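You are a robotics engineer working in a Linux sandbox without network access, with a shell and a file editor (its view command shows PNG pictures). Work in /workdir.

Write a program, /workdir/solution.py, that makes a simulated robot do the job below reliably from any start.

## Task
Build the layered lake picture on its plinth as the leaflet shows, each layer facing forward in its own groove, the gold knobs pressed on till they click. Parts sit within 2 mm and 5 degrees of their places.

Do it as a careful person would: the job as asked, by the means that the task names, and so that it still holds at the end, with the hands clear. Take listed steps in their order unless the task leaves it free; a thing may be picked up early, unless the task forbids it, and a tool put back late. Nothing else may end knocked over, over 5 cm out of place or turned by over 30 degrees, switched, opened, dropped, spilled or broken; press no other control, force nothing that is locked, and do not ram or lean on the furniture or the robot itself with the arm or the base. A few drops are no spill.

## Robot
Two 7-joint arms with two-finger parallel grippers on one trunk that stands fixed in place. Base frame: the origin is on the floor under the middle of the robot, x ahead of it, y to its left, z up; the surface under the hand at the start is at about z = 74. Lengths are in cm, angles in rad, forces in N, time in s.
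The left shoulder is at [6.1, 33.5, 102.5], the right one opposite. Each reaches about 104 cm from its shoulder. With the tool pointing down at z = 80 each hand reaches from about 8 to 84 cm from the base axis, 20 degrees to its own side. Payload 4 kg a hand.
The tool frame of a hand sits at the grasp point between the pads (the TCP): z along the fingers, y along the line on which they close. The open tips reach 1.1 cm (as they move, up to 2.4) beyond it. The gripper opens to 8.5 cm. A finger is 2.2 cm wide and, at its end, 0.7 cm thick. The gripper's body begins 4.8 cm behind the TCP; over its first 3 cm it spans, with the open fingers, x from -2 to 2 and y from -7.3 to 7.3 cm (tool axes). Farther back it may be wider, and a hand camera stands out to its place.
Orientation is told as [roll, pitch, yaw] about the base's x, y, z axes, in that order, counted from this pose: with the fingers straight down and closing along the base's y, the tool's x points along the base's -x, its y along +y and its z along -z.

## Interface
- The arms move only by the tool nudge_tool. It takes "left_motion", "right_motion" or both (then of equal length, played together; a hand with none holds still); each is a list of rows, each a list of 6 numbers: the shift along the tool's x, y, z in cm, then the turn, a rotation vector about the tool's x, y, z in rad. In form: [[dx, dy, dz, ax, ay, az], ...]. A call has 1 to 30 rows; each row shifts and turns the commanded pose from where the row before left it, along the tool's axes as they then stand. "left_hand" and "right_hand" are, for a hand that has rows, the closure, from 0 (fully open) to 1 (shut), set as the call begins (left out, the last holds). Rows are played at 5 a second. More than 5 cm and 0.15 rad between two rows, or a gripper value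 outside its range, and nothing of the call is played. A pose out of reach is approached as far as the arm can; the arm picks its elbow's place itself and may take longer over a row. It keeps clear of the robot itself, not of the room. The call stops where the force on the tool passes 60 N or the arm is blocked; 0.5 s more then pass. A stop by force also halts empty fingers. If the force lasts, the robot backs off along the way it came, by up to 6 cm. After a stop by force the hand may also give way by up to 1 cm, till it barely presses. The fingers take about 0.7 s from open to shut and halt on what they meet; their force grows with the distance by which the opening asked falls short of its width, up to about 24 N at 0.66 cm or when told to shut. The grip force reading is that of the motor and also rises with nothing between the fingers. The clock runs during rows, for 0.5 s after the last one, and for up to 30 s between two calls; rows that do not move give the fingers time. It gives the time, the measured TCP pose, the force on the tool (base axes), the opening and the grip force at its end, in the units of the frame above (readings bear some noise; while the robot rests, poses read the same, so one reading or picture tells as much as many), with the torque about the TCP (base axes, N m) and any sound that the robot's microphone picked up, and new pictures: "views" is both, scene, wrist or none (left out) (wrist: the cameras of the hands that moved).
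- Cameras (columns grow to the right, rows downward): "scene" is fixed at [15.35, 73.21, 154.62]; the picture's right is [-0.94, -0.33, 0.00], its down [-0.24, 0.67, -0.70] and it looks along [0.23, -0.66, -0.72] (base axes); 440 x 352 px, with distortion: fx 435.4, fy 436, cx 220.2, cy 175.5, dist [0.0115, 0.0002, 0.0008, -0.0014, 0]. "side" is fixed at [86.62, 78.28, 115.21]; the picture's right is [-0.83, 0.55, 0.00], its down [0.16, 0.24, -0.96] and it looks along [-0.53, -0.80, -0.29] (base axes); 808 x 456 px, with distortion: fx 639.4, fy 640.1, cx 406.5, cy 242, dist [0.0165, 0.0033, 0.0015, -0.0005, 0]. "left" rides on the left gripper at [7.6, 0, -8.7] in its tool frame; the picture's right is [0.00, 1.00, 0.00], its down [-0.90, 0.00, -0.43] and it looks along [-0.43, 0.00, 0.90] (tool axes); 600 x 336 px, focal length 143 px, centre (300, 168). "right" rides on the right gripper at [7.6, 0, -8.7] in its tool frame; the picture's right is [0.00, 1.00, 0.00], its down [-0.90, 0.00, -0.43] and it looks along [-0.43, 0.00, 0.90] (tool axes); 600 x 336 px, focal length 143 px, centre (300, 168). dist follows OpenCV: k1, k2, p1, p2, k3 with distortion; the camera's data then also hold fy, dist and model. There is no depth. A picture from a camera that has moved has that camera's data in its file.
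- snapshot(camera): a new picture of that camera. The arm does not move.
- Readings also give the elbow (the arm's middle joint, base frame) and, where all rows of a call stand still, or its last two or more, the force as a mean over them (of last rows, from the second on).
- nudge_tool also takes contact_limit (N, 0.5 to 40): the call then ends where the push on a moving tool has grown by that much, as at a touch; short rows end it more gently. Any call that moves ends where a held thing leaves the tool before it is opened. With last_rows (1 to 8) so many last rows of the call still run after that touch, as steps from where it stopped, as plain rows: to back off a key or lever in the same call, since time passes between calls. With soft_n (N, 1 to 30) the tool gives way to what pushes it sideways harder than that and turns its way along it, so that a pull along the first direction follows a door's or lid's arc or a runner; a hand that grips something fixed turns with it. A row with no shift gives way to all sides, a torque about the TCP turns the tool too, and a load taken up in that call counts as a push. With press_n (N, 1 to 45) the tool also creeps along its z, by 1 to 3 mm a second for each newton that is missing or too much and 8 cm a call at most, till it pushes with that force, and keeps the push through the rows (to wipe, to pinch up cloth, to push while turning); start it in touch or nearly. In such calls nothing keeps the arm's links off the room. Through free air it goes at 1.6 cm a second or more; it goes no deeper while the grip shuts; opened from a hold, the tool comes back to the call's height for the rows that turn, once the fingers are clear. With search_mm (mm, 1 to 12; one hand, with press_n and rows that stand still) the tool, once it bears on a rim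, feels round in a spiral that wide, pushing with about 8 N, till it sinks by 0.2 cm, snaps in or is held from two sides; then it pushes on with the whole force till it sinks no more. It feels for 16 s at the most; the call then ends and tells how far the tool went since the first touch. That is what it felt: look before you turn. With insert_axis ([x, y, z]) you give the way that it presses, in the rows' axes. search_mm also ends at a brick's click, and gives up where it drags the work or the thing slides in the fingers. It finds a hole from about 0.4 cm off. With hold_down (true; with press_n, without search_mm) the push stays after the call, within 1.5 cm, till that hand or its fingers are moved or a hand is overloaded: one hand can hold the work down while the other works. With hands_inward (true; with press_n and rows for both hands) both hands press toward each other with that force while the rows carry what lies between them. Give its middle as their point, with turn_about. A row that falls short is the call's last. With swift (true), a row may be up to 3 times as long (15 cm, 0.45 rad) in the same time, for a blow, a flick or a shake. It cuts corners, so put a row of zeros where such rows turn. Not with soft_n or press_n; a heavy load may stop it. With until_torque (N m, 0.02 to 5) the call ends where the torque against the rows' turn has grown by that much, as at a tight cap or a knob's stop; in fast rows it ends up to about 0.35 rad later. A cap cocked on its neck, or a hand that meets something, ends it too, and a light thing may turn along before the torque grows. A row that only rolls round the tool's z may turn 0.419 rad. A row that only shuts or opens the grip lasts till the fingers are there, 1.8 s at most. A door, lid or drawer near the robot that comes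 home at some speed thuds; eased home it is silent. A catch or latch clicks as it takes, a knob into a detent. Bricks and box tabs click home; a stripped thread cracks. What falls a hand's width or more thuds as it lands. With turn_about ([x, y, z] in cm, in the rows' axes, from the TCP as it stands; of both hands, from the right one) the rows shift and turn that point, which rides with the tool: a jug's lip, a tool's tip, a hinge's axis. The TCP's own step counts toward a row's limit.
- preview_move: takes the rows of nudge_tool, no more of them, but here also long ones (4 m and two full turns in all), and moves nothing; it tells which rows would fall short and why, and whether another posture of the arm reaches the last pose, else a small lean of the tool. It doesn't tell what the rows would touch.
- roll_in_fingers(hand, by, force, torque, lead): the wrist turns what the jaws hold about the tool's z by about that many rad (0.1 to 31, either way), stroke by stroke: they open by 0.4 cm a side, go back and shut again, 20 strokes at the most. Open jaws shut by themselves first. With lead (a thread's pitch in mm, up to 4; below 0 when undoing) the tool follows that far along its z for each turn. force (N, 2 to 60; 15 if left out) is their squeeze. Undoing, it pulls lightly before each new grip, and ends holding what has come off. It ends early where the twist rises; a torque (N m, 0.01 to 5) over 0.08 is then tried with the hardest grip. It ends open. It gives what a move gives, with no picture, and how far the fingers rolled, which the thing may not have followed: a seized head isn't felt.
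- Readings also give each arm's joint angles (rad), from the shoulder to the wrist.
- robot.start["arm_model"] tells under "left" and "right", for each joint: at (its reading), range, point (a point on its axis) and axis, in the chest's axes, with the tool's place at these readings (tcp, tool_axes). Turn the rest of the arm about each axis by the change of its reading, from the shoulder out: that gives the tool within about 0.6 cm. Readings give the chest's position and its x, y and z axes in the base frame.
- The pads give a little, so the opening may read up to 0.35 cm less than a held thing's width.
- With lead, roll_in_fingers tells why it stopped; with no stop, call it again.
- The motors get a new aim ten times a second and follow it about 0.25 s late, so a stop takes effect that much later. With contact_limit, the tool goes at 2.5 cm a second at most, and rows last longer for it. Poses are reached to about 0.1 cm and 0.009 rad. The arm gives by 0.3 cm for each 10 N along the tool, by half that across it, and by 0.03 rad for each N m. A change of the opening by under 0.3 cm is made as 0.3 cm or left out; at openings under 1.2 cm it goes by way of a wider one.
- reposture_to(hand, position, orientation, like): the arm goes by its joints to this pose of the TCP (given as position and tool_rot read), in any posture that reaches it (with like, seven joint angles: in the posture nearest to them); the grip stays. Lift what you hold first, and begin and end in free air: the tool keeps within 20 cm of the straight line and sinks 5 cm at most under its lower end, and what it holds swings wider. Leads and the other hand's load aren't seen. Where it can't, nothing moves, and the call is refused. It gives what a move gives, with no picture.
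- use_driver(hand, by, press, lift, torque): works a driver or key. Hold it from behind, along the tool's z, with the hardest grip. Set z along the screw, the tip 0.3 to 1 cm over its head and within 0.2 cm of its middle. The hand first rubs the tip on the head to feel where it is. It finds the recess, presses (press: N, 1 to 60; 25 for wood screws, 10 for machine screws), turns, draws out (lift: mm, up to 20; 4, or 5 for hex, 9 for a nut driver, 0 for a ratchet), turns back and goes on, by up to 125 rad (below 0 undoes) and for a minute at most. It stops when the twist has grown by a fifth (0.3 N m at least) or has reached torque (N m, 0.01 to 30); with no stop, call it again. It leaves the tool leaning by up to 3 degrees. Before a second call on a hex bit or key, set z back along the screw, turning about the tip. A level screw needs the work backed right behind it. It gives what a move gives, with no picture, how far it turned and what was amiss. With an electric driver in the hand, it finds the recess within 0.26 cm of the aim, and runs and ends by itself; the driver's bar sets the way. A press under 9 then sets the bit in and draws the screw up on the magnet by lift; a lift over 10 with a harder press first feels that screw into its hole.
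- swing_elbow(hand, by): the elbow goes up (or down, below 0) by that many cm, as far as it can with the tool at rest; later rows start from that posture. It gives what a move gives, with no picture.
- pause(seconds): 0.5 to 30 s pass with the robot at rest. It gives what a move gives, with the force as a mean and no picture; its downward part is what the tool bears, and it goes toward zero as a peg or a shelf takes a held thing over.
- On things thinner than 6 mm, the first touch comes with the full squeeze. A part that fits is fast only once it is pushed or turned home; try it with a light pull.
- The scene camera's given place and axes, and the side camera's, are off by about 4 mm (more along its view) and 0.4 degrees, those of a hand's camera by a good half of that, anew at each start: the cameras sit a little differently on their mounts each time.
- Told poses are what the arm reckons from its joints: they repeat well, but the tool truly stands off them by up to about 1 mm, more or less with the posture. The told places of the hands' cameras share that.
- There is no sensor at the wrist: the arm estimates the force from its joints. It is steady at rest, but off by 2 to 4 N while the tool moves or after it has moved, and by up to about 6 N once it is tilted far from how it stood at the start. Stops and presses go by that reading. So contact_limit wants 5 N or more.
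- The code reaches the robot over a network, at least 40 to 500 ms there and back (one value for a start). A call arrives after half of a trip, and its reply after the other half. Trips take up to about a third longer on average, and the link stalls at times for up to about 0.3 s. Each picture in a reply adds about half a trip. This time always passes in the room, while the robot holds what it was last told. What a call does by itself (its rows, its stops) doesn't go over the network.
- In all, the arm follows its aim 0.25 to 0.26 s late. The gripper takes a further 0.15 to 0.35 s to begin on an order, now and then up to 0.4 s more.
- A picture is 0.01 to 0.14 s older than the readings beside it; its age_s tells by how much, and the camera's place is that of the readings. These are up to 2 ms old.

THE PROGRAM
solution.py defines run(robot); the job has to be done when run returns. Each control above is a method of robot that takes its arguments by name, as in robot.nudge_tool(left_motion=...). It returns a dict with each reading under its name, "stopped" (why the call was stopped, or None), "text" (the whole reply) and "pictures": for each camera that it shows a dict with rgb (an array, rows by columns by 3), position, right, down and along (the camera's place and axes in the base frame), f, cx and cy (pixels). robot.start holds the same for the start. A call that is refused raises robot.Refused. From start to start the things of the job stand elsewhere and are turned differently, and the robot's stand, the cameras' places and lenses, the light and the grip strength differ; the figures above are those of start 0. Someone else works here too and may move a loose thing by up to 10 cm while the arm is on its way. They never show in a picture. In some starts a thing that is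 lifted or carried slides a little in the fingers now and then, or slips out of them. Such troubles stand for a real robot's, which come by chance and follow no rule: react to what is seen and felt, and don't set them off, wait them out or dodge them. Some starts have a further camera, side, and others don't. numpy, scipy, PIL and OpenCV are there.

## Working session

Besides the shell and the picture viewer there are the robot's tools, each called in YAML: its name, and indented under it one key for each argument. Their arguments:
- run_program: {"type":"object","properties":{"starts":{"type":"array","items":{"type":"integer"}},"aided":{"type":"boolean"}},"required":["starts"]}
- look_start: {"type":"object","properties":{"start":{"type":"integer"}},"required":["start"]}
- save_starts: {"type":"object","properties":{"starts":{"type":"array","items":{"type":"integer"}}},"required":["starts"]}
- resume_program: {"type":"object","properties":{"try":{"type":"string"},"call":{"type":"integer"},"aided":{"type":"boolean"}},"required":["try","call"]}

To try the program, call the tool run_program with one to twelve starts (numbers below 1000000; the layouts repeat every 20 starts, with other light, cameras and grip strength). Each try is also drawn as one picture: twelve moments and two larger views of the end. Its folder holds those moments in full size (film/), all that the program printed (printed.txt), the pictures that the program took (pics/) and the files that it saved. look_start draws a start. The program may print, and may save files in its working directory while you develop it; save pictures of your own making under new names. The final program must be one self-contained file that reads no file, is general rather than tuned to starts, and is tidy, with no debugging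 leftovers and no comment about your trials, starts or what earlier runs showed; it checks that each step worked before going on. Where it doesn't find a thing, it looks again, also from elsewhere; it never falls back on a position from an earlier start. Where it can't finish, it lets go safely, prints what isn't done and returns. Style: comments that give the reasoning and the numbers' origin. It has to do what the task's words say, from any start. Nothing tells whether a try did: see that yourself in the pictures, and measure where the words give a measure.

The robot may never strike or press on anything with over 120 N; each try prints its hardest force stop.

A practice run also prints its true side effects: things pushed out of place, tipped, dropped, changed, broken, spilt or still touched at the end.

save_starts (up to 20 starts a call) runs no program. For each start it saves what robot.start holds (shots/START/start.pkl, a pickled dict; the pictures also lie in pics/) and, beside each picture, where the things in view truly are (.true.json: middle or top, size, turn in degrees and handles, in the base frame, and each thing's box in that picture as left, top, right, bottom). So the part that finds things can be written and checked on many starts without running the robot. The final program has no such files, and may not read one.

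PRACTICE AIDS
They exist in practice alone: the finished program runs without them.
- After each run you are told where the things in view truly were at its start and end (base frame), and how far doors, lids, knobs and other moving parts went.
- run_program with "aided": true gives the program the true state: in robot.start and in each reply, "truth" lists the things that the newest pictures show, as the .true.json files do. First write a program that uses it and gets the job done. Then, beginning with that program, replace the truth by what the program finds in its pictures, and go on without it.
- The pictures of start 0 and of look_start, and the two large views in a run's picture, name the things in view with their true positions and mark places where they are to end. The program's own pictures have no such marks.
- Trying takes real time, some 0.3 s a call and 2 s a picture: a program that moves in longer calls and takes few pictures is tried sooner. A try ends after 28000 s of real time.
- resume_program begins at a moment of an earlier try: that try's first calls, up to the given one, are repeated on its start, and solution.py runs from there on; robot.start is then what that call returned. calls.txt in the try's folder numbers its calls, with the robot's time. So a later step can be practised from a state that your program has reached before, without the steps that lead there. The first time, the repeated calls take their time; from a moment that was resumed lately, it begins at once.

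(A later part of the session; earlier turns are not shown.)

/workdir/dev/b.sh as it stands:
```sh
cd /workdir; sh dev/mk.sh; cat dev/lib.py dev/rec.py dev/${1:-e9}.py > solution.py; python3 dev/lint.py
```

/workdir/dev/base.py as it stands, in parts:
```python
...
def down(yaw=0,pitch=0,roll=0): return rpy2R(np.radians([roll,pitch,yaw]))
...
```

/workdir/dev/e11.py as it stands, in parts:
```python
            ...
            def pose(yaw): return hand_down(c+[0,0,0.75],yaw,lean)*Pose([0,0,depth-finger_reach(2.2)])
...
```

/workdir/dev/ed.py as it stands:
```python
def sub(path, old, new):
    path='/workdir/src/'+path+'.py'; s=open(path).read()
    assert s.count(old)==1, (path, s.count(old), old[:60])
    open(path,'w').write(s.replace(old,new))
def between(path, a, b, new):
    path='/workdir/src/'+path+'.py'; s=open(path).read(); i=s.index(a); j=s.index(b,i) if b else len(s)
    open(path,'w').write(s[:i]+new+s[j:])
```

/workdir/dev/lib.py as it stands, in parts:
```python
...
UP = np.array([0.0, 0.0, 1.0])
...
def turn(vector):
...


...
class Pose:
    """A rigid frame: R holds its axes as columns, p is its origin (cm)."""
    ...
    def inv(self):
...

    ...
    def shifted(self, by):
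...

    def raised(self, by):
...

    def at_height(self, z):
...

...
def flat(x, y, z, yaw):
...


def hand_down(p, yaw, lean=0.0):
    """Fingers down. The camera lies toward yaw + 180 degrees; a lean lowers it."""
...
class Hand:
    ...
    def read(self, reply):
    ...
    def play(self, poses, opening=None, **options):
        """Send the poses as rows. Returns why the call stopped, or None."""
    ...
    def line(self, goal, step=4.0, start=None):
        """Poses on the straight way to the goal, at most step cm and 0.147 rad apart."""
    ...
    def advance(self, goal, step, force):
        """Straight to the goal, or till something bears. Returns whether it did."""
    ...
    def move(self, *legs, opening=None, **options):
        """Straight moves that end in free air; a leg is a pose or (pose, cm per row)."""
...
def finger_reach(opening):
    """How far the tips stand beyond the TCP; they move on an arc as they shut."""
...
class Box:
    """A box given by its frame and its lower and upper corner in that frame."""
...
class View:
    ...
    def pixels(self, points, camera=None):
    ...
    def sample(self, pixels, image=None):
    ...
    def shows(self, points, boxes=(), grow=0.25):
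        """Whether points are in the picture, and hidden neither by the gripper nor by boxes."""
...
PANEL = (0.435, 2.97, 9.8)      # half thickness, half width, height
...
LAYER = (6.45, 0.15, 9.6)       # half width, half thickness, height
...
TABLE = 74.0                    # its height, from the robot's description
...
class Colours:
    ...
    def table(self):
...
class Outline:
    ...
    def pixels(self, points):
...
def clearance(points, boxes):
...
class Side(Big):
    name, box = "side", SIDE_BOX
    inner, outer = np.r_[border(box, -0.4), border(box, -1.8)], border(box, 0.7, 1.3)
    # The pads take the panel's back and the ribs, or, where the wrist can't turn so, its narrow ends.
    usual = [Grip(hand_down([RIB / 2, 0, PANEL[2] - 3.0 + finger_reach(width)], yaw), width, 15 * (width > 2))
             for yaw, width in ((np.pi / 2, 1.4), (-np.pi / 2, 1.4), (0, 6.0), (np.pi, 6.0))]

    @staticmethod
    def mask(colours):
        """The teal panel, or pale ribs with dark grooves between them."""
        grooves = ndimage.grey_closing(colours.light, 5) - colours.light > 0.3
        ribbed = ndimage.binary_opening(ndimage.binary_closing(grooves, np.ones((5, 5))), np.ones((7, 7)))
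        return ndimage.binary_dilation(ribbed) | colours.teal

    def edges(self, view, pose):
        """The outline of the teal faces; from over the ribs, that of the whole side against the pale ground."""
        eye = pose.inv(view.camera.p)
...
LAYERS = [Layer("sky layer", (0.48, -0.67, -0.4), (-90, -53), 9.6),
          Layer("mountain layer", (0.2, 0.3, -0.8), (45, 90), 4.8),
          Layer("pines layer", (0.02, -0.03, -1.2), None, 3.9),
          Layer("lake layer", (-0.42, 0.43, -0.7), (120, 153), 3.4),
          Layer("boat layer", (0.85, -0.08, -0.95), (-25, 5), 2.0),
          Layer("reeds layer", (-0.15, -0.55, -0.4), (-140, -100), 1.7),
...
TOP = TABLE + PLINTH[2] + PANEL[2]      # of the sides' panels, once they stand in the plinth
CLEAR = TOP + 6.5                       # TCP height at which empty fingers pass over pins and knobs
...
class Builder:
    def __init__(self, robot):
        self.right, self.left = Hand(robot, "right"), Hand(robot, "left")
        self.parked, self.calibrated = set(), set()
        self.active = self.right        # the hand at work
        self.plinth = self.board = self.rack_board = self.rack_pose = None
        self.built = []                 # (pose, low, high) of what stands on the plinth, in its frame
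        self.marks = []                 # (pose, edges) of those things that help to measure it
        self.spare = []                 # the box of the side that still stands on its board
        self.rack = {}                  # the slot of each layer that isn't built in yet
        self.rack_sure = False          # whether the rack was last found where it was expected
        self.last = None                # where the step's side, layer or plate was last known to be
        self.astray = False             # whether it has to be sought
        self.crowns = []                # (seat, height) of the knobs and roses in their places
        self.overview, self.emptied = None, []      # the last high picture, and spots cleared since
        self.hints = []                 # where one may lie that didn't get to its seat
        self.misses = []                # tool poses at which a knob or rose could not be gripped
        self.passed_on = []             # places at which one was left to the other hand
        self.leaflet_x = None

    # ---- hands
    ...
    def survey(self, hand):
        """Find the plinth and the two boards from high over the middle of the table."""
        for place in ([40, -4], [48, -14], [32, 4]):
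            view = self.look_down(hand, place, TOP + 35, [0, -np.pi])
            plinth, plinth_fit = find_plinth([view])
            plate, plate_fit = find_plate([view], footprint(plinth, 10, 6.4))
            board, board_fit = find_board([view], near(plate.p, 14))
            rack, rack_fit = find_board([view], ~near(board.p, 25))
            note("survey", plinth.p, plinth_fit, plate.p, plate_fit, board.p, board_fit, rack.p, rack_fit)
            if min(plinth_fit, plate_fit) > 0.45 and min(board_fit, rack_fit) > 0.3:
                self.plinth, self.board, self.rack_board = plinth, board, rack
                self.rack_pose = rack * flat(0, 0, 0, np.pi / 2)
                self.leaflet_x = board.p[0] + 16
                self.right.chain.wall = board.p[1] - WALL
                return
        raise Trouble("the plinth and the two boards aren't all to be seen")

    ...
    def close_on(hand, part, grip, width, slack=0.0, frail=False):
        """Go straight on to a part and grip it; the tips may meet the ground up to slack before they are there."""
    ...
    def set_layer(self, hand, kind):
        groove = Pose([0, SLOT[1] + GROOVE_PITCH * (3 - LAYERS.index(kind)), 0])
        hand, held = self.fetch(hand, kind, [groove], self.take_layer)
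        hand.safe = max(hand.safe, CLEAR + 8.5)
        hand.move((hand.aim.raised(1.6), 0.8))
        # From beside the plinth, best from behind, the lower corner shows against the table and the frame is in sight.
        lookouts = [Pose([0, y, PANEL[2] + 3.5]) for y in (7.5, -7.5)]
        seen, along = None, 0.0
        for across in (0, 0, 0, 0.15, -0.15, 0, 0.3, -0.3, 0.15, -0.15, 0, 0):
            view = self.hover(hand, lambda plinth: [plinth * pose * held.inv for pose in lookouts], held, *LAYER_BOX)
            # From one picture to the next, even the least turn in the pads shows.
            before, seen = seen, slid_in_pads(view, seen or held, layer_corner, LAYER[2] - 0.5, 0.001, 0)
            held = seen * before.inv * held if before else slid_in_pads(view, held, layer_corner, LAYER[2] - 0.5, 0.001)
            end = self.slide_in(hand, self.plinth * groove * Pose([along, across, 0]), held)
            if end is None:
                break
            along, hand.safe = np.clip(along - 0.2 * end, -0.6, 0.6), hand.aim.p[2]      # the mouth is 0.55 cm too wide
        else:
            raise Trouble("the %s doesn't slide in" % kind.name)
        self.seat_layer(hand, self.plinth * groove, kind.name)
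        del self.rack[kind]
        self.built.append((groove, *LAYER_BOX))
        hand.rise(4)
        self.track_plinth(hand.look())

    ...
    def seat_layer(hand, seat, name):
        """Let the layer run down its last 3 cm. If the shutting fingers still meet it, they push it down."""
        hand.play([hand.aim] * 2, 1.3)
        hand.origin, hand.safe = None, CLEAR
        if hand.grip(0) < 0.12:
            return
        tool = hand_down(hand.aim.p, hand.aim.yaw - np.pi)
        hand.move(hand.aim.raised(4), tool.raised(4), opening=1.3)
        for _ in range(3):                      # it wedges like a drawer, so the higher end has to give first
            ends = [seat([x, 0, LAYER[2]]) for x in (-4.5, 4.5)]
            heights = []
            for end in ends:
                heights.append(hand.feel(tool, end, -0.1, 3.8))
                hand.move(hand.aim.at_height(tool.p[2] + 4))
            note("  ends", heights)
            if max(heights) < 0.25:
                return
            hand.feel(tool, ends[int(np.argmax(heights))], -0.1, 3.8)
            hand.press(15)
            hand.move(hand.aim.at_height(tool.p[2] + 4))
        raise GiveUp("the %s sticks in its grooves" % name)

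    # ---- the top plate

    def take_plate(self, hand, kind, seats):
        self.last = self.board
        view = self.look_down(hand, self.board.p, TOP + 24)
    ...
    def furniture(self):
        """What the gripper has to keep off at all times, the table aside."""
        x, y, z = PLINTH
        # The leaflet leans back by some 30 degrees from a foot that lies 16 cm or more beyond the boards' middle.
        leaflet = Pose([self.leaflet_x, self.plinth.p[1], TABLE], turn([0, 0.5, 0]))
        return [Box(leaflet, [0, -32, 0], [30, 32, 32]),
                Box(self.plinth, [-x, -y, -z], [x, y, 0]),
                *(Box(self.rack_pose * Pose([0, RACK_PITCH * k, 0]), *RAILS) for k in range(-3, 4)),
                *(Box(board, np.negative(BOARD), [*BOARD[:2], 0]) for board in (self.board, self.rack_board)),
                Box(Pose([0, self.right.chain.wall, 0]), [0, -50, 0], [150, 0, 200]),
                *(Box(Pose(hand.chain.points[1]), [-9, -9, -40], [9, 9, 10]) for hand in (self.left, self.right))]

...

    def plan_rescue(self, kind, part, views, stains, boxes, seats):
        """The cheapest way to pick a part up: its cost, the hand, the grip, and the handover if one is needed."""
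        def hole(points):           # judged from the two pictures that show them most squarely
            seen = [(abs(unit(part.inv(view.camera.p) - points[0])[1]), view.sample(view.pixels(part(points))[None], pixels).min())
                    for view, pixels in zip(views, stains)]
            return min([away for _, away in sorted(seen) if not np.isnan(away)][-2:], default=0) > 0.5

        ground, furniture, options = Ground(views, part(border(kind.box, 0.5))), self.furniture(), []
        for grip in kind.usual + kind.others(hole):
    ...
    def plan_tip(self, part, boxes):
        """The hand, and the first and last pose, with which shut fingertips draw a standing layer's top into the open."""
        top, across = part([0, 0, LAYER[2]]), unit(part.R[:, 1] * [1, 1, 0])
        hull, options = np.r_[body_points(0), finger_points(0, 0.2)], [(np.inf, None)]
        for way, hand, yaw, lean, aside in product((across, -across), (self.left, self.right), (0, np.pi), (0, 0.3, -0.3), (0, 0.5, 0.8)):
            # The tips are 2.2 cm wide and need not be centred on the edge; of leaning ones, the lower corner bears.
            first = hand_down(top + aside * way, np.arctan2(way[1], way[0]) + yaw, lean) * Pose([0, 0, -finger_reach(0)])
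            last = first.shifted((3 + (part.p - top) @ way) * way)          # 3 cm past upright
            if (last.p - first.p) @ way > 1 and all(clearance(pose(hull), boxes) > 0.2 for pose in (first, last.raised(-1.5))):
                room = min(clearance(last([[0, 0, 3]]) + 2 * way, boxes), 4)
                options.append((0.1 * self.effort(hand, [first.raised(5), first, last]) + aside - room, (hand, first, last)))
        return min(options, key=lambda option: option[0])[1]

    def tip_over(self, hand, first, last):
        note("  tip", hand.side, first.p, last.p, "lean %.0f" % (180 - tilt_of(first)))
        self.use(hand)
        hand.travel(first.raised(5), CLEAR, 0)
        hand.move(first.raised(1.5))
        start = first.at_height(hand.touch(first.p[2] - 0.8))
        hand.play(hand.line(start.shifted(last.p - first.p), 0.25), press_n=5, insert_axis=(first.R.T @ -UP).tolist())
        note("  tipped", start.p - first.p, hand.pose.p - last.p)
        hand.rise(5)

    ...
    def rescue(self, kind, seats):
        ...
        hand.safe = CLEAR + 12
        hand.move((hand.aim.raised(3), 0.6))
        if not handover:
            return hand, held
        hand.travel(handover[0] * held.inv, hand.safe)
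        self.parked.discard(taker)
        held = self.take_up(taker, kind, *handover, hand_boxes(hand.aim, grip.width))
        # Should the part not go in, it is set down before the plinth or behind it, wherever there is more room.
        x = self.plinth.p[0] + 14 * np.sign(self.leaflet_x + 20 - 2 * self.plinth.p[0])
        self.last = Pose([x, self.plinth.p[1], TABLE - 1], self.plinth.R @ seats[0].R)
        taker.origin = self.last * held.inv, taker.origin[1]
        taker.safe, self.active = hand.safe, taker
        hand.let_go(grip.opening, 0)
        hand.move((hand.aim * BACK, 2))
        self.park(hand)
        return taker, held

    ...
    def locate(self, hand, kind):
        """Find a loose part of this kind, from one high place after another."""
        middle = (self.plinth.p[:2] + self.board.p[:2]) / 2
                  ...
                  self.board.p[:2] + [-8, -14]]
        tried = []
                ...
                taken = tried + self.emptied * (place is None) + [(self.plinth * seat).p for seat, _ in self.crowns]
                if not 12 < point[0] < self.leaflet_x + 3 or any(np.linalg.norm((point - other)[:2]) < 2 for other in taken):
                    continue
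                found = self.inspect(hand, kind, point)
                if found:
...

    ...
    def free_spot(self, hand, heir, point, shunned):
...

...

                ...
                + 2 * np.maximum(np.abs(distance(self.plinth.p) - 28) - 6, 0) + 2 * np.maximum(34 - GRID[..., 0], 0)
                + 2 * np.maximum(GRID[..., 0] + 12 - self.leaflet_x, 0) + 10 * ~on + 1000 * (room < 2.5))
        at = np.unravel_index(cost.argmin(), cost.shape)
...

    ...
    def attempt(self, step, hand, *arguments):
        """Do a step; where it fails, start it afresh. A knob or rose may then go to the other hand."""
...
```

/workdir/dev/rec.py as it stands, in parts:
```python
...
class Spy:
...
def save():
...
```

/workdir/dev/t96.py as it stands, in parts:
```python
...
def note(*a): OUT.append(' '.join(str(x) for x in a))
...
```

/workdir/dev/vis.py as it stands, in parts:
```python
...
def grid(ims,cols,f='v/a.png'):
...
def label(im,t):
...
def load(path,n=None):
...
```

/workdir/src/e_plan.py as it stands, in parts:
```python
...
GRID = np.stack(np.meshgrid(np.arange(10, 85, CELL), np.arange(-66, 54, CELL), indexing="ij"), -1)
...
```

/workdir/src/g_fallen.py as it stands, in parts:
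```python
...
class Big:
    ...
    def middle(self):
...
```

```bash
cd /workdir; cat dev/vis.py; cat dev/n.sh; cat dev/e18.py; cat dev/rec.py
```

```text
exec(open('/workdir/dev/lib.py').read())
def note(*a): pass
import pickle,glob,json,sys,time
np.set_printoptions(suppress=True,precision=2,linewidth=220)
def truth(e,name): return [t for t in e['truth'] if t['name']==name]
def crop(v,c,hw,hh,s=6,gain=1.0,pts=(),gamma=1.0):
    x0,y0=int(c[0]-hw),int(c[1]-hh)
    M=np.array([[1/s,0,x0-.5+.5/s],[0,1/s,y0-.5+.5/s]])
    im=cv2.warpAffine(np.ascontiguousarray(v.rgb[:,:,::-1]),M,(2*hw*s,2*hh*s),flags=cv2.INTER_CUBIC|cv2.WARP_INVERSE_MAP)
    im=(np.clip(im*gain/255,0,1)**gamma*255).astype(np.uint8)
    for P,col in pts:
        for u in np.reshape(P,(-1,2)): cv2.circle(im,(int((u[0]-x0+.5)*s),int((u[1]-y0+.5)*s)),1,col,-1)
    return im
def grid(ims,cols,f='v/a.png'):
    H=max(i.shape[0] for i in ims);W=max(i.shape[1] for i in ims)
    ims=[cv2.copyMakeBorder(i,0,H-i.shape[0],0,W-i.shape[1],0) for i in ims]
    while len(ims)%cols: ims.append(np.zeros_like(ims[0]))
    cv2.imwrite('/workdir/'+f,np.vstack([np.hstack(ims[r:r+cols]) for r in range(0,len(ims),cols)]))
def label(im,t):
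    cv2.putText(im,str(t),(3,13),0,0.45,(0,255,255),1); return im
def foundpts(F,i,v,part,cam=None):
    P,n,t=F.found[i]; at=v.pixels(part(P),cam); return [(at,(0,255,0)),(at+n*(t-(at*n).sum(1))[:,None],(0,0,255))]
def load(path,n=None):
    L=pickle.load(open(path+'/log.pkl','rb'))[:n]; tables={}
    for i,e in enumerate(L):
        v=View(e['pic'],Pose(e['fp'],e['fR']),e['w'])
        if e['side'] not in tables: tables[e['side']]=table_tint(v)
        v.colours=Colours(v.rgb,tables[e['side']]); v.index=i; e['v']=v
    return L
def tpose(e,name,z=None,k=0):
    t=[t for t in e['truth'] if t['name']==name][k]; c=t['centre']
    return flat(c[0],c[1],c[2] if z is None else z,np.radians(t['yaw']))
def builder(s,nlayers=7,plate=False):
    class R: pass
    r=R(); r.start=pickle.load(open(f'/workdir/shots/{int(s)%20}/start.pkl','rb')); b=Builder(r)
    for k in (-1,1):
        slot=flat(k*SLOT[0],SLOT[1],0,np.pi*(k>0)); b.built.append((slot,*SIDE_BOX)); b.marks.append((slot,top_edges))
    for k in range(nlayers): b.built.append((Pose([0,SLOT[1]+GROOVE_PITCH*(3-k),0]),*LAYER_BOX))
    if plate: seat=Pose([0,SLOT[1],PANEL[2]+PLATE[2]]); b.built.append((seat,*PLATE_BOX)); b.marks=[(seat,fitted_plate_edges)]
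    return b
def scene(s,L,k,nl=7,plate=True):
    T={}
    for e in L[:k+1]:
        for u in e['truth'] or []: T[u['name']]=u
    b=builder(s,nl,plate); P=lambda n,z: flat(*T[n]['centre'][:2],z,np.radians(T[n]['yaw']))
    b.plinth,b.board,b.rack_board=P('picture plinth',76.4),P('picture frame board',74.8)*flat(0,0,0,np.pi/2),P('picture layer board',74.8)*flat(0,0,0,np.pi/2)
    b.leaflet_x=b.board.p[0]+16; b.T=T
    return b
# n.sh run pattern [lines]: notes from the first match on
sed -n "/$2/,\$p" /workdir/runs/$1/notes.txt | grep -v "as much as was asked *$" | grep -v "^  miss" | cut -c1-${4:-190} | head -${3:-60}

def run(robot):
    robot=Spy(robot); b=Builder(robot)
    try:
        b.attempt(b.survey,b.right); b.attempt(b.set_side,b.right); b.attempt(b.set_side,b.right); h=b.left
        b.attempt(b.set_layer,h,LAYERS[0])
        for kind,y,lean in ((LAYERS[1],6.3,0.06),(LAYERS[2],7.2,0.14),(LAYERS[3],8.3,0.2)):
            groove = Pose([0, SLOT[1] + GROOVE_PITCH * (3 - LAYERS.index(kind)), 0])
            b.use(h); b.astray=False
            held=b.take_layer(h,kind,[groove]); h.safe=CLEAR+8.5; h.move((h.aim.raised(1.6),0.8))
            view = b.hover(h, lambda plinth: [plinth * Pose([0, 7.5, PANEL[2] + 3.5]) * held.inv], held, *LAYER_BOX)
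            at=b.plinth*Pose([0,y,3.6],turn([lean,0,0]))*held.inv
            h.move(at.raised(8),at); h.let_go(1.5,8); h.call('pause',seconds=1)
            last=at*held; first=b.set_layer; flag=[1]
            def fallen(hand,*a):
                if flag: flag.clear(); b.last=last; b.astray=True
                return first(hand,*a)
            b.attempt(fallen,h,kind)
        print('done')
    except Exception:
        note(traceback.format_exc()[-900:]); print('CRASH',traceback.format_exc()[-200:])
    finally: save()


# ---- development only: keep every picture with the truth beside it
import pickle, sys, os, traceback
np.set_printoptions(suppress=True, precision=2, linewidth=200)
LOG = []
TRUTH = {}
NOTES = open('notes.txt', 'w')
def note(*a):
    print(*a, file=NOTES, flush=True)
class Spy:
    def __init__(self, robot):
        self.r = robot; self.start = robot.start; self.Refused = robot.Refused; self.n = 0; self.t = 0
        self.keep(robot.start)
    def keep(self, reply):
        self.truth = reply.get('truth') or getattr(self, 'truth', None)
        if 'time_s' in reply and 'left_position' in reply: self.arm = reply
        self.t = reply.get('time_s', self.t)
    def __getattr__(self, name):
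        def call(**k):
            if name == 'swing_elbow': note('   before swing', np.array(self.arm[k['hand'] + '_joint angles']))
            reply = getattr(self.r, name)(**k); self.n += 1; self.keep(reply); self.last = reply
            if name != 'snapshot' and name != 'preview_move':
                s = 'left' if 'left_motion' in k or k.get('hand') == 'left' else 'right'
                opts = {a: b for a, b in k.items() if not a.endswith('_motion') and a not in ('position', 'like', 'orientation')}
                if name != 'nudge_tool' or reply['stopped'] or 'reach' in reply['text'] or 'heard' in reply['text'] or 'sound' in reply['text']:
                    extra = [l for l in reply['text'].split('\n') if not l.startswith(('left_', 'right_', 'chest', 'time_s'))]
                    note('   #%d t%.0f' % (self.n, self.t), name[:5], s[0], opts, np.array(reply[s + '_position']), 'F', np.array(reply[s + '_force']), 'w', reply[s + '_gripper_width'], ' | '.join(e.split('; the commanded')[0] for e in extra if 'joints allow' not in e)[:230], np.array(reply[s + '_joint angles']) if name != 'nudge_tool' else '')
            return reply
        return call
_look = Hand.look
def look(self, *a, **k):
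    aim = self.aim
    v = _look(self, *a, **k); r = self.robot.last
    f = sys._getframe(1); tag = f.f_code.co_name + '<' + f.f_back.f_code.co_name
    LOG.append(dict(tag=tag, n=self.robot.n, side=self.side, pic=r['pictures'][self.side], ap=aim.p, aR=aim.R, w=self.width, q=self.q,
                    fp=self.fix.p, fR=self.fix.R, truth=r.get('truth'), t=self.robot.t))
    v.index = len(LOG) - 1
    if 0.1 < self.width and self.origin and r.get('truth'):
        t = min((t for t in r['truth'] if 'board' not in t['name'] and 'plinth' not in t['name']), default=None,
                key=lambda t: np.linalg.norm(np.array(t['centre']) - v.tool([0, 0, {12.9: 4.4, 1.4: 4.1}.get(t['size'][0], 1.8)])))
        if t: note('  ~true in hand', v.index, t['name'], v.tool.inv(t['centre']), 'tilt', t['tilt'])
    return v
Hand.look = look
def save():
    pickle.dump(LOG, open('log.pkl', 'wb'))
```

```bash
cd /workdir; ls runs | grep -E "^03[2-4]" | tr '\n' ' '; cat > dev/t101.py <<'E'
exec(open('/workdir/dev/vis.py').read())
import os
LY=pickle.load(open('dev/layouts.pkl','rb'))
print(type(LY), (list(LY.items())[0] if isinstance(LY,dict) else LY[0]))
ims=[]
for r in sorted(glob.glob('runs/033_start*'))[:6]:
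    L=load(r,1); v=L[0]['v']
    ims.append(label(v.rgb[:,:,::-1].astype(np.uint8).copy(),r[-8:]))
grid(ims,2)
E
python3 dev/t101.py | cut -c1-1500
```

```text
032_start201 032_start205 032_start216 032_start302 032_start306 032_start313 032_start403 032_start409 032_start410 032_start412 032_start417 032_start418 033_start420 033_start421 033_start422 033_start424 033_start425 033_start426 033_start427 033_start428 033_start431 033_start434 033_start435 033_start439 034_start15 034_start2 034_start4 034_start8 <class 'dict'> (0, {'picture plinth': {'name': 'picture plinth', 'centre': [31.8, 3.7, 75.2], 'size': [18.0, 10.8, 2.4], 'yaw': 86.0, 'tilt': 0, 'foot_top_z': [74.0, 76.4]}, 'grooved frame side': {'name': 'grooved frame side', 'centre': [46.5, -16.2, 81.5], 'size': [1.4, 6.0, 13.0], 'yaw': -90.0, 'tilt': 0, 'foot_top_z': [75.0, 88.0]}, 'window mount': {'name': 'window mount', 'centre': [30.6, 27.7, 79.6], 'size': [12.9, 0.3, 9.6], 'yaw': -91.0, 'tilt': 0, 'foot_top_z': [74.8, 84.4]}, 'reeds layer': {'name': 'reeds layer', 'centre': [38.2, 27.5, 79.6], 'size': [12.9, 0.3, 9.6], 'yaw': -91.0, 'tilt': 0, 'foot_top_z': [74.8, 84.4]}, 'boat layer': {'name': 'boat layer', 'centre': [45.8, 27.3, 79.6], 'size': [12.9, 0.3, 9.6], 'yaw': -91.0, 'tilt': 0, 'foot_top_z': [74.8, 84.4]}, 'lake layer': {'name': 'lake layer', 'centre': [26.8, 27.8, 79.6], 'size': [12.9, 0.3, 9.6], 'yaw': -91.0, 'tilt': 0, 'foot_top_z': [74.8, 84.4]}, 'pines layer': {'name': 'pines layer', 'centre': [49.6, 27.2, 79.6], 'size': [12.9, 0.3, 9.6], 'yaw': -91.0, 'tilt': 0, 'foot_top_z': [74.8, 84.4]}, 'mountain layer': {'name': 'mountain layer', 'centre': [34.4, 27.6, 79.6], 'size': [12.9, 0.3, 9.6], 'yaw': -91.0, 'tilt': 0, 'foot_top_z': [74.8, 84.4]}, 'sky layer': {'name': 'sky layer', 'centre': [42.0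, 27.4, 79.6], 'size': [12.9, 0.3, 9.6], 'yaw': -91.0, 'tilt': 0, 'foot_top_z': [74.8, 84.4]}, 'open top plate': {'name': 'open top plate', 'centre': [39.0, -31.3, 75.9], 'size': [16.4, 5.6, 0.7], 'yaw': 0.0, 'tilt
```

View /workdir/v/a.png

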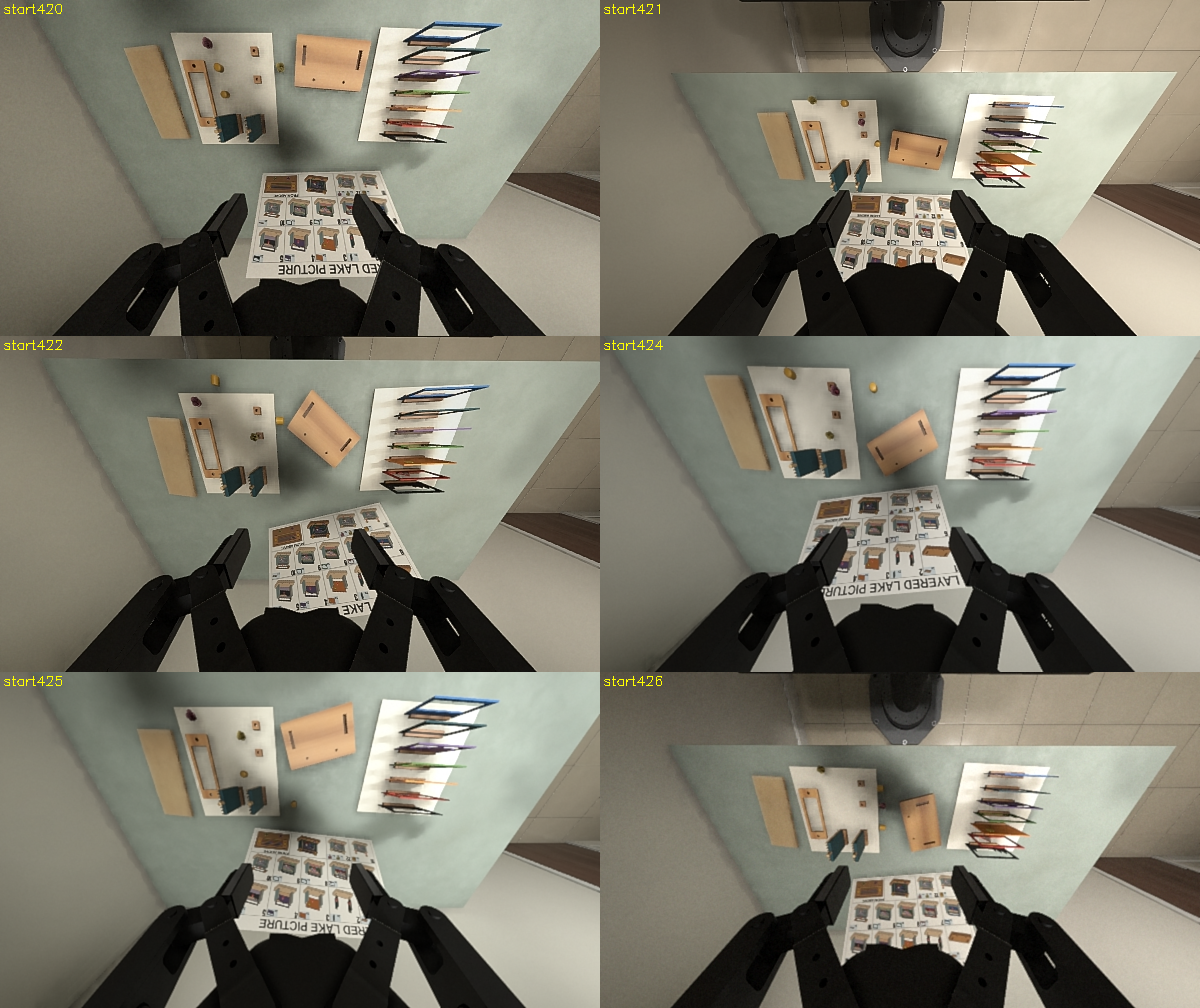

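```bash
cd /workdir; cat > dev/t101.py <<'E'
exec(open('/workdir/dev/vis.py').read())
LY=pickle.load(open('dev/layouts.pkl','rb'))
def find_leaflet(view, x, y):
    strip = np.array([[x, y, 0] for x in (-1.2, -0.6, 0.6, 1.2) for y in range(-14, 15)])
    bare = cv2.blur(view.colours.table.astype(np.float32), (3, 3))
    def contrast(foot):
        points = foot(strip)
        return np.mean(view.sample(view.pixels(points), bare)[:,0] * -np.sign(strip[:, 0]) * view.shows(points)) * 2
    feet = [flat(x + k, y, TABLE, yaw) for k in np.arange(16, 28, 0.5) for yaw in np.arange(-0.36, 0.37, 0.04)]
    foot = max(feet, key=contrast)
    return foot, contrast(foot)
def find_leaflet(view, x, y):
    strip = np.array([[x, y, 0] for x in (-1.2, -0.6, 0.6, 1.2) for y in range(-14, 15)])
    bare = view.colours.table.astype(np.float32)
    def contrast(foot):
        points = foot(strip)
        return np.mean(view.sample(view.pixels(points)[None], bare)[0] * -np.sign(strip[:, 0]) * view.shows(points)) * 2
    feet = [flat(x + k, y, TABLE, yaw) for k in np.arange(16, 28, 0.5) for yaw in np.arange(-0.36, 0.37, 0.04)]
    foot = max(feet, key=contrast)
    return foot, contrast(foot)
for r in sorted(glob.glob('runs/03[1-3]_start*')):
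    s=int(r.split('start')[1]); T=LY[s%20]
    try: L=load(r,1)
    except Exception: continue
    v=L[0]['v']
    lf=[t for n,t in T.items() if 'leaflet' in n][0]; b=T['picture frame board']['centre']; rb=T['picture layer board']['centre']
    t=time.time(); foot,c=find_leaflet(v,b[0],(b[1]+rb[1])/2); t=time.time()-t
    yaw=np.radians((lf['yaw']+45)%90-45); tf=flat(*lf['centre'][:2],TABLE,yaw)*Pose([-9.65,0,0])
    print(s,'c %.2f'%c,'true dx %.1f dy %.1f yaw %.0f'%(tf.p[0]-b[0],tf.p[1]-(b[1]+rb[1])/2,np.degrees(yaw)),'err',tf.inv(foot([[0,-15,0],[0,15,0]]))[:,0],'%.1fs'%t)
E
python3 dev/t101.py | cut -c1-1500
```

```text
Traceback (most recent call last):
  File "/workdir/dev/t101.py", line 26, in <module>
    lf=[t for n,t in T.items() if 'leaflet' in n][0]; b=T['picture frame board']['centre']; rb=T['picture layer board']['centre']
       ~~~~~~~~~~~~~~~~~~~~~~~~~~~~~~~~~~~~~~~~~~^^^
IndexError: list index out of range
```

```bash
cd /workdir; python3 -c "
import pickle
LY=pickle.load(open('dev/layouts.pkl','rb'))
print([(n,t['centre'],t['size']) for n,t in LY[0].items() if 'layer' not in n])
"; grep -n "leaflet" dev/t96.py | head -5
```

```text
[('picture plinth', [31.8, 3.7, 75.2], [18.0, 10.8, 2.4]), ('grooved frame side', [46.5, -16.2, 81.5], [1.4, 6.0, 13.0]), ('window mount', [30.6, 27.7, 79.6], [12.9, 0.3, 9.6]), ('open top plate', [39.0, -31.3, 75.9], [16.4, 5.6, 0.7]), ('pegged paper rose', [27.6, -26.4, 76.1], [2.4, 2.4, 2.6]), ('gold knob', [38.6, -25.0, 75.8], [1.9, 1.9, 2.0]), ('picture frame board', [39.0, -23.5, 75.2], [25.0, 28.0, 2.4]), ('cardboard base', [39.7, -44.3, 74.5], [10.6, 23.8, 1.0])]
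9:    b.leaflet_x=b.board.p[0]+16; b.right.chain.wall=b.board.p[1]-WALL
```

```bash
cd /workdir; python3 -c "
import pickle,glob,json
LY=pickle.load(open('dev/layouts.pkl','rb'))
print(list(LY[0]))
print([k for k in LY if any('leaf' in n or 'instr' in n for n in LY[k])])
for f in glob.glob('shots/0/pics/*.true.json'):
    d=json.load(open(f)); d=d if isinstance(d,list) else d.get('things',d)
    print(f,[t['name'] for t in d] if isinstance(d,list) else d.keys())
"
```

```text
['picture plinth', 'grooved frame side', 'window mount', 'reeds layer', 'boat layer', 'lake layer', 'pines layer', 'mountain layer', 'sky layer', 'open top plate', 'pegged paper rose', 'gold knob', 'picture layer board', 'picture frame board', 'cardboard base']
[1, 5, 16, 6, 13, 15, 19, 3, 9, 10, 12, 17, 18, 4, 7, 8]
shots/0/pics/000_side.true.json ['picture plinth', 'grooved frame side', 'grooved frame side', 'window mount', 'reeds layer', 'boat layer', 'lake layer', 'pines layer', 'mountain layer', 'sky layer', 'open top plate', 'pegged paper rose', 'pegged paper rose', 'gold knob', 'gold knob', 'picture layer board']
shots/0/pics/000_scene.true.json ['picture plinth', 'grooved frame side', 'grooved frame side', 'window mount', 'reeds layer', 'boat layer', 'lake layer', 'pines layer', 'mountain layer', 'sky layer', 'open top plate', 'pegged paper rose', 'pegged paper rose', 'gold knob', 'gold knob', 'picture layer board']
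shots/0/pics/000_right.true.json ['picture plinth', 'grooved frame side', 'grooved frame side', 'window mount', 'reeds layer', 'boat layer', 'lake layer', 'pines layer', 'mountain layer', 'sky layer', 'open top plate', 'pegged paper rose', 'pegged paper rose', 'gold knob', 'gold knob', 'picture layer board']
shots/0/pics/000_left.true.json ['picture plinth', 'grooved frame side', 'grooved frame side', 'window mount', 'reeds layer', 'boat layer', 'lake layer', 'pines layer', 'mountain layer', 'sky layer', 'open top plate', 'pegged paper rose', 'pegged paper rose', 'gold knob', 'gold knob', 'picture layer board']
```

```bash
cd /workdir; python3 - <<'E'
s=open('dev/t101.py').read()
s=s.replace("    lf=[t for n,t in T.items() if 'leaflet' in n][0];","    if not any('leaflet' in n for n in T): continue\n    lf=[t for n,t in T.items() if 'leaflet' in n][0];")
open('dev/t101.py','w').write(s)
E
python3 dev/t101.py | cut -c1-150
```

```text
201 c 0.92 true dx 19.6 dy -5.3 yaw -2 err [0.18 0.34] 0.2s
205 c 0.76 true dx 20.8 dy -1.1 yaw -7 err [-0.53  0.61] 0.3s
216 c 0.96 true dx 25.7 dy 2.0 yaw 3 err [0.05 0.42] 0.3s
306 c 0.94 true dx 24.8 dy -3.4 yaw 5 err [0.4  0.62] 0.3s
313 c 1.00 true dx 21.4 dy -3.5 yaw 1 err [-0.05  0.47] 0.3s
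315 c 0.95 true dx 19.9 dy -7.0 yaw 5 err [0.62 0.84] 0.3s
319 c 0.98 true dx 21.0 dy -2.4 yaw -7 err [1.21 1.15] 0.3s
201 c 0.92 true dx 19.6 dy -5.3 yaw -2 err [0.18 0.34] 0.3s
205 c 0.76 true dx 20.8 dy -1.1 yaw -7 err [-0.53  0.61] 0.3s
216 c 0.96 true dx 25.7 dy 2.0 yaw 3 err [-0.45 -0.08] 0.3s
306 c 0.94 true dx 24.8 dy -3.4 yaw 5 err [0.4  0.62] 0.1s
313 c 0.99 true dx 21.4 dy -3.5 yaw 1 err [-0.05  0.47] 0.3s
403 c 1.00 true dx 18.5 dy -0.6 yaw 7 err [0.51 0.58] 0.3s
409 c 0.98 true dx 23.2 dy -0.7 yaw -10 err [ 0.39 -0.04] 0.3s
410 c 0.98 true dx 21.0 dy -0.0 yaw -5 err [0.62 0.4 ] 0.3s
412 c 0.99 true dx 23.6 dy -2.4 yaw 14 err [0.38 0.51] 0.3s
417 c 0.89 true dx 18.7 dy 9.6 yaw 1 err [-0.08  0.44] 0.3s
418 c 1.00 true dx 24.5 dy -3.0 yaw 17 err [-0.3  0.2] 0.3s
421 c 0.90 true dx 19.6 dy -5.3 yaw -2 err [0.18 0.34] 0.3s
424 c 0.83 true dx 19.0 dy -9.3 yaw 8 err [ 0.07 -0.54] 0.3s
425 c 0.74 true dx 20.8 dy -1.1 yaw -7 err [0.07 0.01] 0.2s
426 c 0.95 true dx 24.8 dy -3.4 yaw 5 err [0.9  1.12] 0.2s
427 c 1.00 true dx 21.4 dy -0.8 yaw -1 err [ 0.4  -0.13] 0.3s
428 c 0.99 true dx 21.1 dy 4.1 yaw -4 err [ 0.66 -0.23] 0.2s
435 c 0.99 true dx 19.9 dy -7.0 yaw 5 err [-0.38 -0.16] 0.2s
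439 c 1.00 true dx 21.0 dy -2.4 yaw -7 err [0.22 0.15] 0.2s
```

```bash
cd /workdir; grep -H "  ends" runs/*/notes.txt | sed 's/np.float64//g; s/notes.txt://; s/runs.//' | awk '{printf "%s", $1; for(i=3;i<=NF;i++){gsub(/[\[\]\(\),]/,"",$i); printf " %.2f",$i}; print ""}' | tail -30; grep -n "usual" src/g_fallen.py | head -20; grep -n "^PANEL\|^LAYER\|^PLINTH\|^SLOT\|^GROOVE\|^PLATE\|^PIN\|^TENON" src/d_models.py
```

```text
030_start4/ 2.59 0.01
030_start4/ 0.09 0.09
034_start15/ 1.57 1.84
034_start15/ 1.28 0.53
034_start15/ 1.14 0.49
60:    usual holds the grips in which it can be fitted. others(clear) gives those that only serve to hand
63:    name, box, inner, outer, usual = "", None, None, None, []
64:    plain = 4                   # so many of the usual grips suit its place in the kit
90:    usual = [Grip(hand_down([RIB / 2, 0, PANEL[2] - 3.0 + finger_reach(width)], yaw), width, 15 * (width > 2))
135:    usual = [Grip(hand_down([-shift * np.cos(yaw), 0, LAYER[2] - depth], yaw, lean) * Pose([0, 0, -finger_reach(0)]),
198:    usual = [Grip(hand_down([0, 0, finger_reach(2 * PLATE[1]) - PLATE[2] - under], yaw), 2 * PLATE[1], 1 - under)
5:PLINTH = (9.0, 5.4, 2.4)        # half length, half depth, height; its frame lies in its top
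6:SLOT = (6.95, 1.4)
40:PANEL = (0.435, 2.97, 9.8)      # half thickness, half width, height
101:LAYER = (6.45, 0.15, 9.6)       # half width, half thickness, height
102:LAYER_BOX = ([-LAYER[0], -LAYER[1], 0], LAYER)
103:GROOVE_PITCH = 0.8
135:PLATE = (8.2, 2.8, 0.7)         # half length, half width, thickness; its frame lies in its top
137:PLATE_BOX = ([-PLATE[0], -PLATE[1], -PLATE[2]], [PLATE[0], PLATE[1], 0])
```

```bash
cd /workdir; cp -r src bak/src_1450; python3 - <<'E'
exec(open('/workdir/dev/ed.py').read())
# 1 tip
sub('n_rescue',"(0, 0.3, -0.3), (0, 0.5, 0.8)):","(0, 0.3, -0.3), (0, 0.5, 0.9)):")
sub('n_rescue',"clearance(pose(hull), boxes) > 0.2 for pose in (first, last.raised(-1.5))","clearance(pose(hull), boxes) > 0.1 for pose in (first, last.raised(-1.5))")
sub('n_rescue',"""        hand.play(hand.line(start.shifted(last.p - first.p), 0.25), press_n=5, insert_axis=(first.R.T @ -UP).tolist())
""","""        if start.p[2] < first.p[2] + 1:         # higher up, they have met something else
            hand.play(hand.line(start.shifted(last.p - first.p), 0.25), press_n=5, insert_axis=(first.R.T @ -UP).tolist())
""")
sub('n_rescue',"        hand.move(first.raised(1.5))\n        start = first.at_height(hand.touch","        hand.move(first.raised(2.5))\n        start = first.at_height(hand.touch")
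# 3 leaflet
sub('n_rescue',"""        # The leaflet leans back by some 30 degrees from a foot that lies 16 cm or more beyond the boards' middle.
        leaflet = Pose([self.leaflet_x, self.plinth.p[1], TABLE], turn([0, 0.5, 0]))
        return [Box(leaflet, [0, -32, 0], [30, 32, 32]),""","""        # The leaflet leans back by 30 degrees or more.
        return [Box(self.leaflet * Pose(R=turn([0, 0.5, 0])), [0, -32, 0], [30, 32, 32]),""")
sub('n_rescue',"""        x = self.plinth.p[0] + 14 * np.sign(self.leaflet_x + 20 - 2 * self.plinth.p[0])
        self.last = Pose([x, self.plinth.p[1], TABLE - 1], self.plinth.R @ seats[0].R)
""","""        x, y, _ = self.plinth.p
        x += (12 + 5 * abs(self.plinth.R[0, 0])) * np.sign(self.leaflet.p[0] + 18 - 2 * x)
        self.last = Pose([x, y, TABLE - 1], self.plinth.R @ seats[0].R)
""")
sub('m_builder',"        self.leaflet_x = None\n","")
sub('m_builder',"self.plinth = self.board = self.rack_board = self.rack_pose = None","self.plinth = self.board = self.rack_board = self.rack_pose = self.leaflet = None")
sub('m_builder',"                self.leaflet_x = board.p[0] + 16\n","                self.leaflet = find_leaflet(view, (board.p + rack.p) / 2)\n")
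sub('o_small',"""                if not 12 < point[0] < self.leaflet_x + 3 or any(np.linalg.norm((point - other)[:2]) < 2 for other in taken):
                    continue
""","""                off_table = point[0] < 12 or self.leaflet.inv(point)[0] > 1
                if off_table or any(np.linalg.norm((point - other)[:2]) < 2 for other in taken):
                    continue
""")
sub('o_small',"2 * np.maximum(GRID[..., 0] + 12 - self.leaflet_x, 0)","2 * np.maximum(GRID[..., 0] - 4 - self.board.p[0], 0)")
E
grep -n "^def " src/e_plan.py; sed -n 75,130p src/e_plan.py; sed -n 55,86p src/g_fallen.py; sed -n 128,142p src/g_fallen.py
```

```text
11:def level(z):
15:def footprint(pose, half_x, half_y):
20:def near(point, radius):
24:def plan(view, image, z):
33:def tint(rgb):
39:def table_tint(view):
78:def search(score, inner, outer, yaws=np.arange(0, 180, 3), within=None):
110:def agreed(maps):
115:def find_plinth(views, near_to=None):
123:def find_board(views, within):
130:def find_sides(views, within):
153:def find_plate(views, away):
162:def find_rack(views, slots, board):
174:def layer_tint(views, pose):
        return (self.red < -0.05) & (np.abs(self.blue) < 0.25) & ((self.light < -0.15) | (self.blue - self.red > 0.2))


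def search(score, inner, outer, yaws=np.arange(0, 180, 3), within=None):
    """The level pose at which a shape fits a score map best, and how well (1 at most).

    inner and outer are rectangles (x, y, half x, half y). The score should be 1 in the
    inner ones and -1 in what the outer ones add to them.
    """
    score = np.nan_to_num(score).astype(np.float32)
    size = int(max(np.hypot(abs(x) + a, abs(y) + b) for x, y, a, b in outer) / CELL) + 1
    steps = np.arange(-size, size + 1) * CELL
    offsets = np.stack(np.meshgrid(steps, steps, indexing="ij"), -1)
    within = np.ones(score.shape, bool) if within is None else within
    rows, columns = np.nonzero(within)
    crop = tuple(slice(max(0, i.min() - size), i.max() + size + 1) for i in (rows, columns))
    best = (-np.inf,)
    for yaw in np.radians(yaws):
        local = offsets @ about_z(yaw)[:2, :2]

        def cover(rectangles):
            return np.max([np.clip((r[2:] - np.abs(local - r[:2])) / CELL + 0.5, 0, 1).prod(-1)
                           for r in np.array(rectangles)], 0)

        core = cover(inner)
        rim = np.maximum(cover(outer) - core, 0)
        kernel = (core / core.sum() - rim / rim.sum()) / 2
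        fit = cv2.filter2D(score[crop], -1, kernel.astype(np.float32), borderType=cv2.BORDER_CONSTANT)
        fit[~within[crop]] = -1
        at = np.unravel_index(fit.argmax(), fit.shape)
        if fit[at] > best[0]:
            best = (float(fit[at]), GRID[crop][at], yaw)
    return flat(*best[1], TABLE, best[2]), best[0]


def agreed(maps):
    """The least of several maps, each counting only where it shows something."""
    return np.fmin.reduce(maps)


def find_plinth(views, near_to=None):
    """The plinth by its wooden top; which way it faces is left open."""
    score = agreed([plan(v, v.colours.wood * 1.0 - v.colours.plain, TABLE + PLINTH[2]) for v in views])
    pose, fit = search(score, [(0, 0, *PLINTH[:2])], [(0, 0, PLINTH[0] + 1.8, PLINTH[1] + 1.8)],
                       within=None if near_to is None else near(near_to, 14))
    return pose.raised(PLINTH[2]), fit


def find_board(views, within):
    """A white board, with its long sides' axis as x. What stands on it counts for nothing."""
    score = agreed([plan(v, v.colours.plain * 1.0 - 2 * v.colours.table, TABLE + BOARD[2]) for v in views])
    pose, fit = search(score, [(0, 0, *BOARD[:2])], [(0, 0, BOARD[0] + 1.5, BOARD[1] + 1.5)], within=within)
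    return pose.raised(BOARD[2]), fit


def find_sides(views, within):


class Big:
    """A big part. inner points lie on it and outer ones beside it, as it is seen from any side.

    usual holds the grips in which it can be fitted. others(clear) gives those that only serve to hand
    it over; clear(points) tells whether the pictures show a hole at these points.
    """
    name, box, inner, outer, usual = "", None, None, None, []
    plain = 4                   # so many of the usual grips suit its place in the kit
    rise = 6.0                  # how high over its seat it is held for a look

    @property
    def middle(self):
        return np.mean(self.box, 0)

    @property
    def corners(self):
        return np.array(list(product(*zip(*self.box))))

    def flipped(self, pose, axis):
        return pose * Pose(self.middle, turn(np.pi * axis)) * Pose(-self.middle)

    def on_table(self, pose):
        """The pose, raised if it was measured to reach into the table."""
        return pose.raised(max(TABLE - pose(self.corners)[:, 2].min(), 0))

    def edges(self, view, pose):
        return box_edges(pose.inv(view.camera.p), self.box, self.cue(view))


class Side(Big):
        return grips


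class Layer(Big):
    box, rise = LAYER_BOX, PANEL[2] + 3.5
    # The top bar sits deep in the pads. A lean serves where the rack is too near for the elbow;
    # a shift toward the camera's side, or a shallow hold, where something is in the way.
    usual = [Grip(hand_down([-shift * np.cos(yaw), 0, LAYER[2] - depth], yaw, lean) * Pose([0, 0, -finger_reach(0)]),
                  2 * LAYER[1], flaw)
             for lean, depth, shift, flaw in ((0, 2.8, 0, 0), (0.45, 2.1, 0, 0), (0, 2.8, 3, 12), (0, 1.5, 0, 15))
             for yaw in (0, np.pi)]

    def __init__(self, name, colour, hues, band):
        """colour is its tint against the table's; up to the height band it is solid."""
        self.name, self.colour, self.hues, self.band = name, colour, hues, band
```

```bash
cd /workdir; python3 - <<'E'
exec(open('/workdir/dev/ed.py').read())
sub('e_plan',"def find_sides(views, within):",'''def find_leaflet(view, middle):
    """A frame 1.5 cm before the leaflet's foot, its x toward it: the bare table ends there, beyond the boards' middle."""
    strip = np.array([[x, y, 0] for x in (-1.2, -0.6, 0.6, 1.2) for y in range(-14, 15)])
    bare = view.colours.table.astype(np.float32)

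    def contrast(foot):
        points = foot(strip)
        return 2 * np.mean(view.sample(view.pixels(points)[None], bare) * view.shows(points) * -np.sign(strip[:, 0]))

    feet = [flat(middle[0] + x, middle[1], TABLE, yaw) for x in np.arange(16, 28, 0.5) for yaw in np.arange(-9, 10) * 0.04]
    foot = max(feet, key=contrast)
    # If it doesn't show, it is taken to stand as near as the boards allow.
    return (foot if contrast(foot) > 0.5 else feet[9]) * Pose([-1.5, 0, 0])


def find_sides(views, within):''')
sub('m_builder',"""            if end is None:
                break
            along,""","""            if end is None:
                if self.seat_layer(hand, self.plinth * groove, kind.name):
                    break
                held, seen, end = hand.held, None, 0
            along,""")
sub('m_builder',"""        self.seat_layer(hand, self.plinth * groove, kind.name)
        del self.rack""","""        del self.rack""")
between('m_builder',"    @staticmethod\n    def seat_layer","        tool = hand_down(hand.aim.p, hand.aim.yaw",'''    def seat_layer(self, hand, seat, name):
        """Let the layer run down its last 3 cm; if the shutting fingers still meet it, they push it down.

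        Returns whether it is home. If not, the hand has drawn it out again.
        """
        hand.play([hand.aim] * 2, 1.3)
        (source, opening), hand.origin, hand.safe = hand.origin, None, CLEAR
        if hand.grip(0) < 0.12:
            return True
''')
sub('m_builder',"""            if max(heights) < 0.25:
                return
""","""            if max(heights) < 0.25:
                return True
            if min(heights) > 0.8:              # it rides on a rib, and a push would only pry the sides apart
                self.last, self.astray, source = seat.raised(np.mean(heights)), True, source * hand.held
                grip = Pose(np.r_[seat.p[:2], TOP - 0.1 + finger_reach(0)], tool.R)
                hand.move(grip.at_height(hand.aim.p[2]), opening=1.7)
                held = self.close_on(hand, self.last, self.last.inv * grip, 2 * LAYER[1], 0.3)
                hand.origin, hand.safe = (source * held.inv, opening), CLEAR + 10
                hand.move(((seat * held.inv).raised(PANEL[2] + 3.5), 1.5))
                return False
""")
E
sed -i 's/b.leaflet_x=b.board.p\[0\]+16/b.leaflet=flat(b.board.p[0]+17,b.plinth.p[1],TABLE,0)/' dev/vis.py dev/t96.py
grep -l leaflet_x dev/*.py src/*.py
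cat > dev/e19.py <<'E'

def run(robot):
    robot=Spy(robot); b=Builder(robot)
    try:
        b.attempt(b.survey,b.right); b.attempt(b.set_side,b.right); b.attempt(b.set_side,b.right); h=b.left
        plain=Builder.slide_in
        for kind,off in zip(LAYERS,[None,(0,0.4,0),(0,0.2,0.04),(0,-0.2,0.04),(0.3,0.15,0.035)]):
            flag=[off] if off else []
            def skew(hand,seat,held):
                if flag:
                    x,y,a=flag.pop(); seat=seat*flat(x,y,0,a); home=seat*held.inv
                    tips = home([[-1.1, 0, finger_reach(0)], [1.1, 0, finger_reach(0)]])[:, 2].min()
                    hand.move(home.raised(PANEL[2] + 3.5))
                    if hand.advance(home.raised(TOP+0.1-tips),0.5,10):
                        note('  skew blocked',hand.pose.p-home.p); hand.move(home.raised(PANEL[2]+3.5)); return 0
                    note('  skew in'); return None
                return plain(hand,seat,held)
            b.slide_in=skew
            b.attempt(b.set_layer,h,kind)
        print('done')
    except Exception:
        note(traceback.format_exc()[-900:]); print('CRASH',traceback.format_exc()[-200:])
    finally: save()
E
sh dev/b.sh e19
```

```text
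dev/e16.py
dev/lib.py
dev/res.py
dev/t100.py
dev/t34.py
dev/t36.py
dev/t43.py
dev/t71.py
dev/t81.py
dev/t82.py
dev/t99.py
never used: ['TRUTH', 'build', 'os', 'run', 'truth']
ARGS plain 2746
unused in cue {'view'}
```

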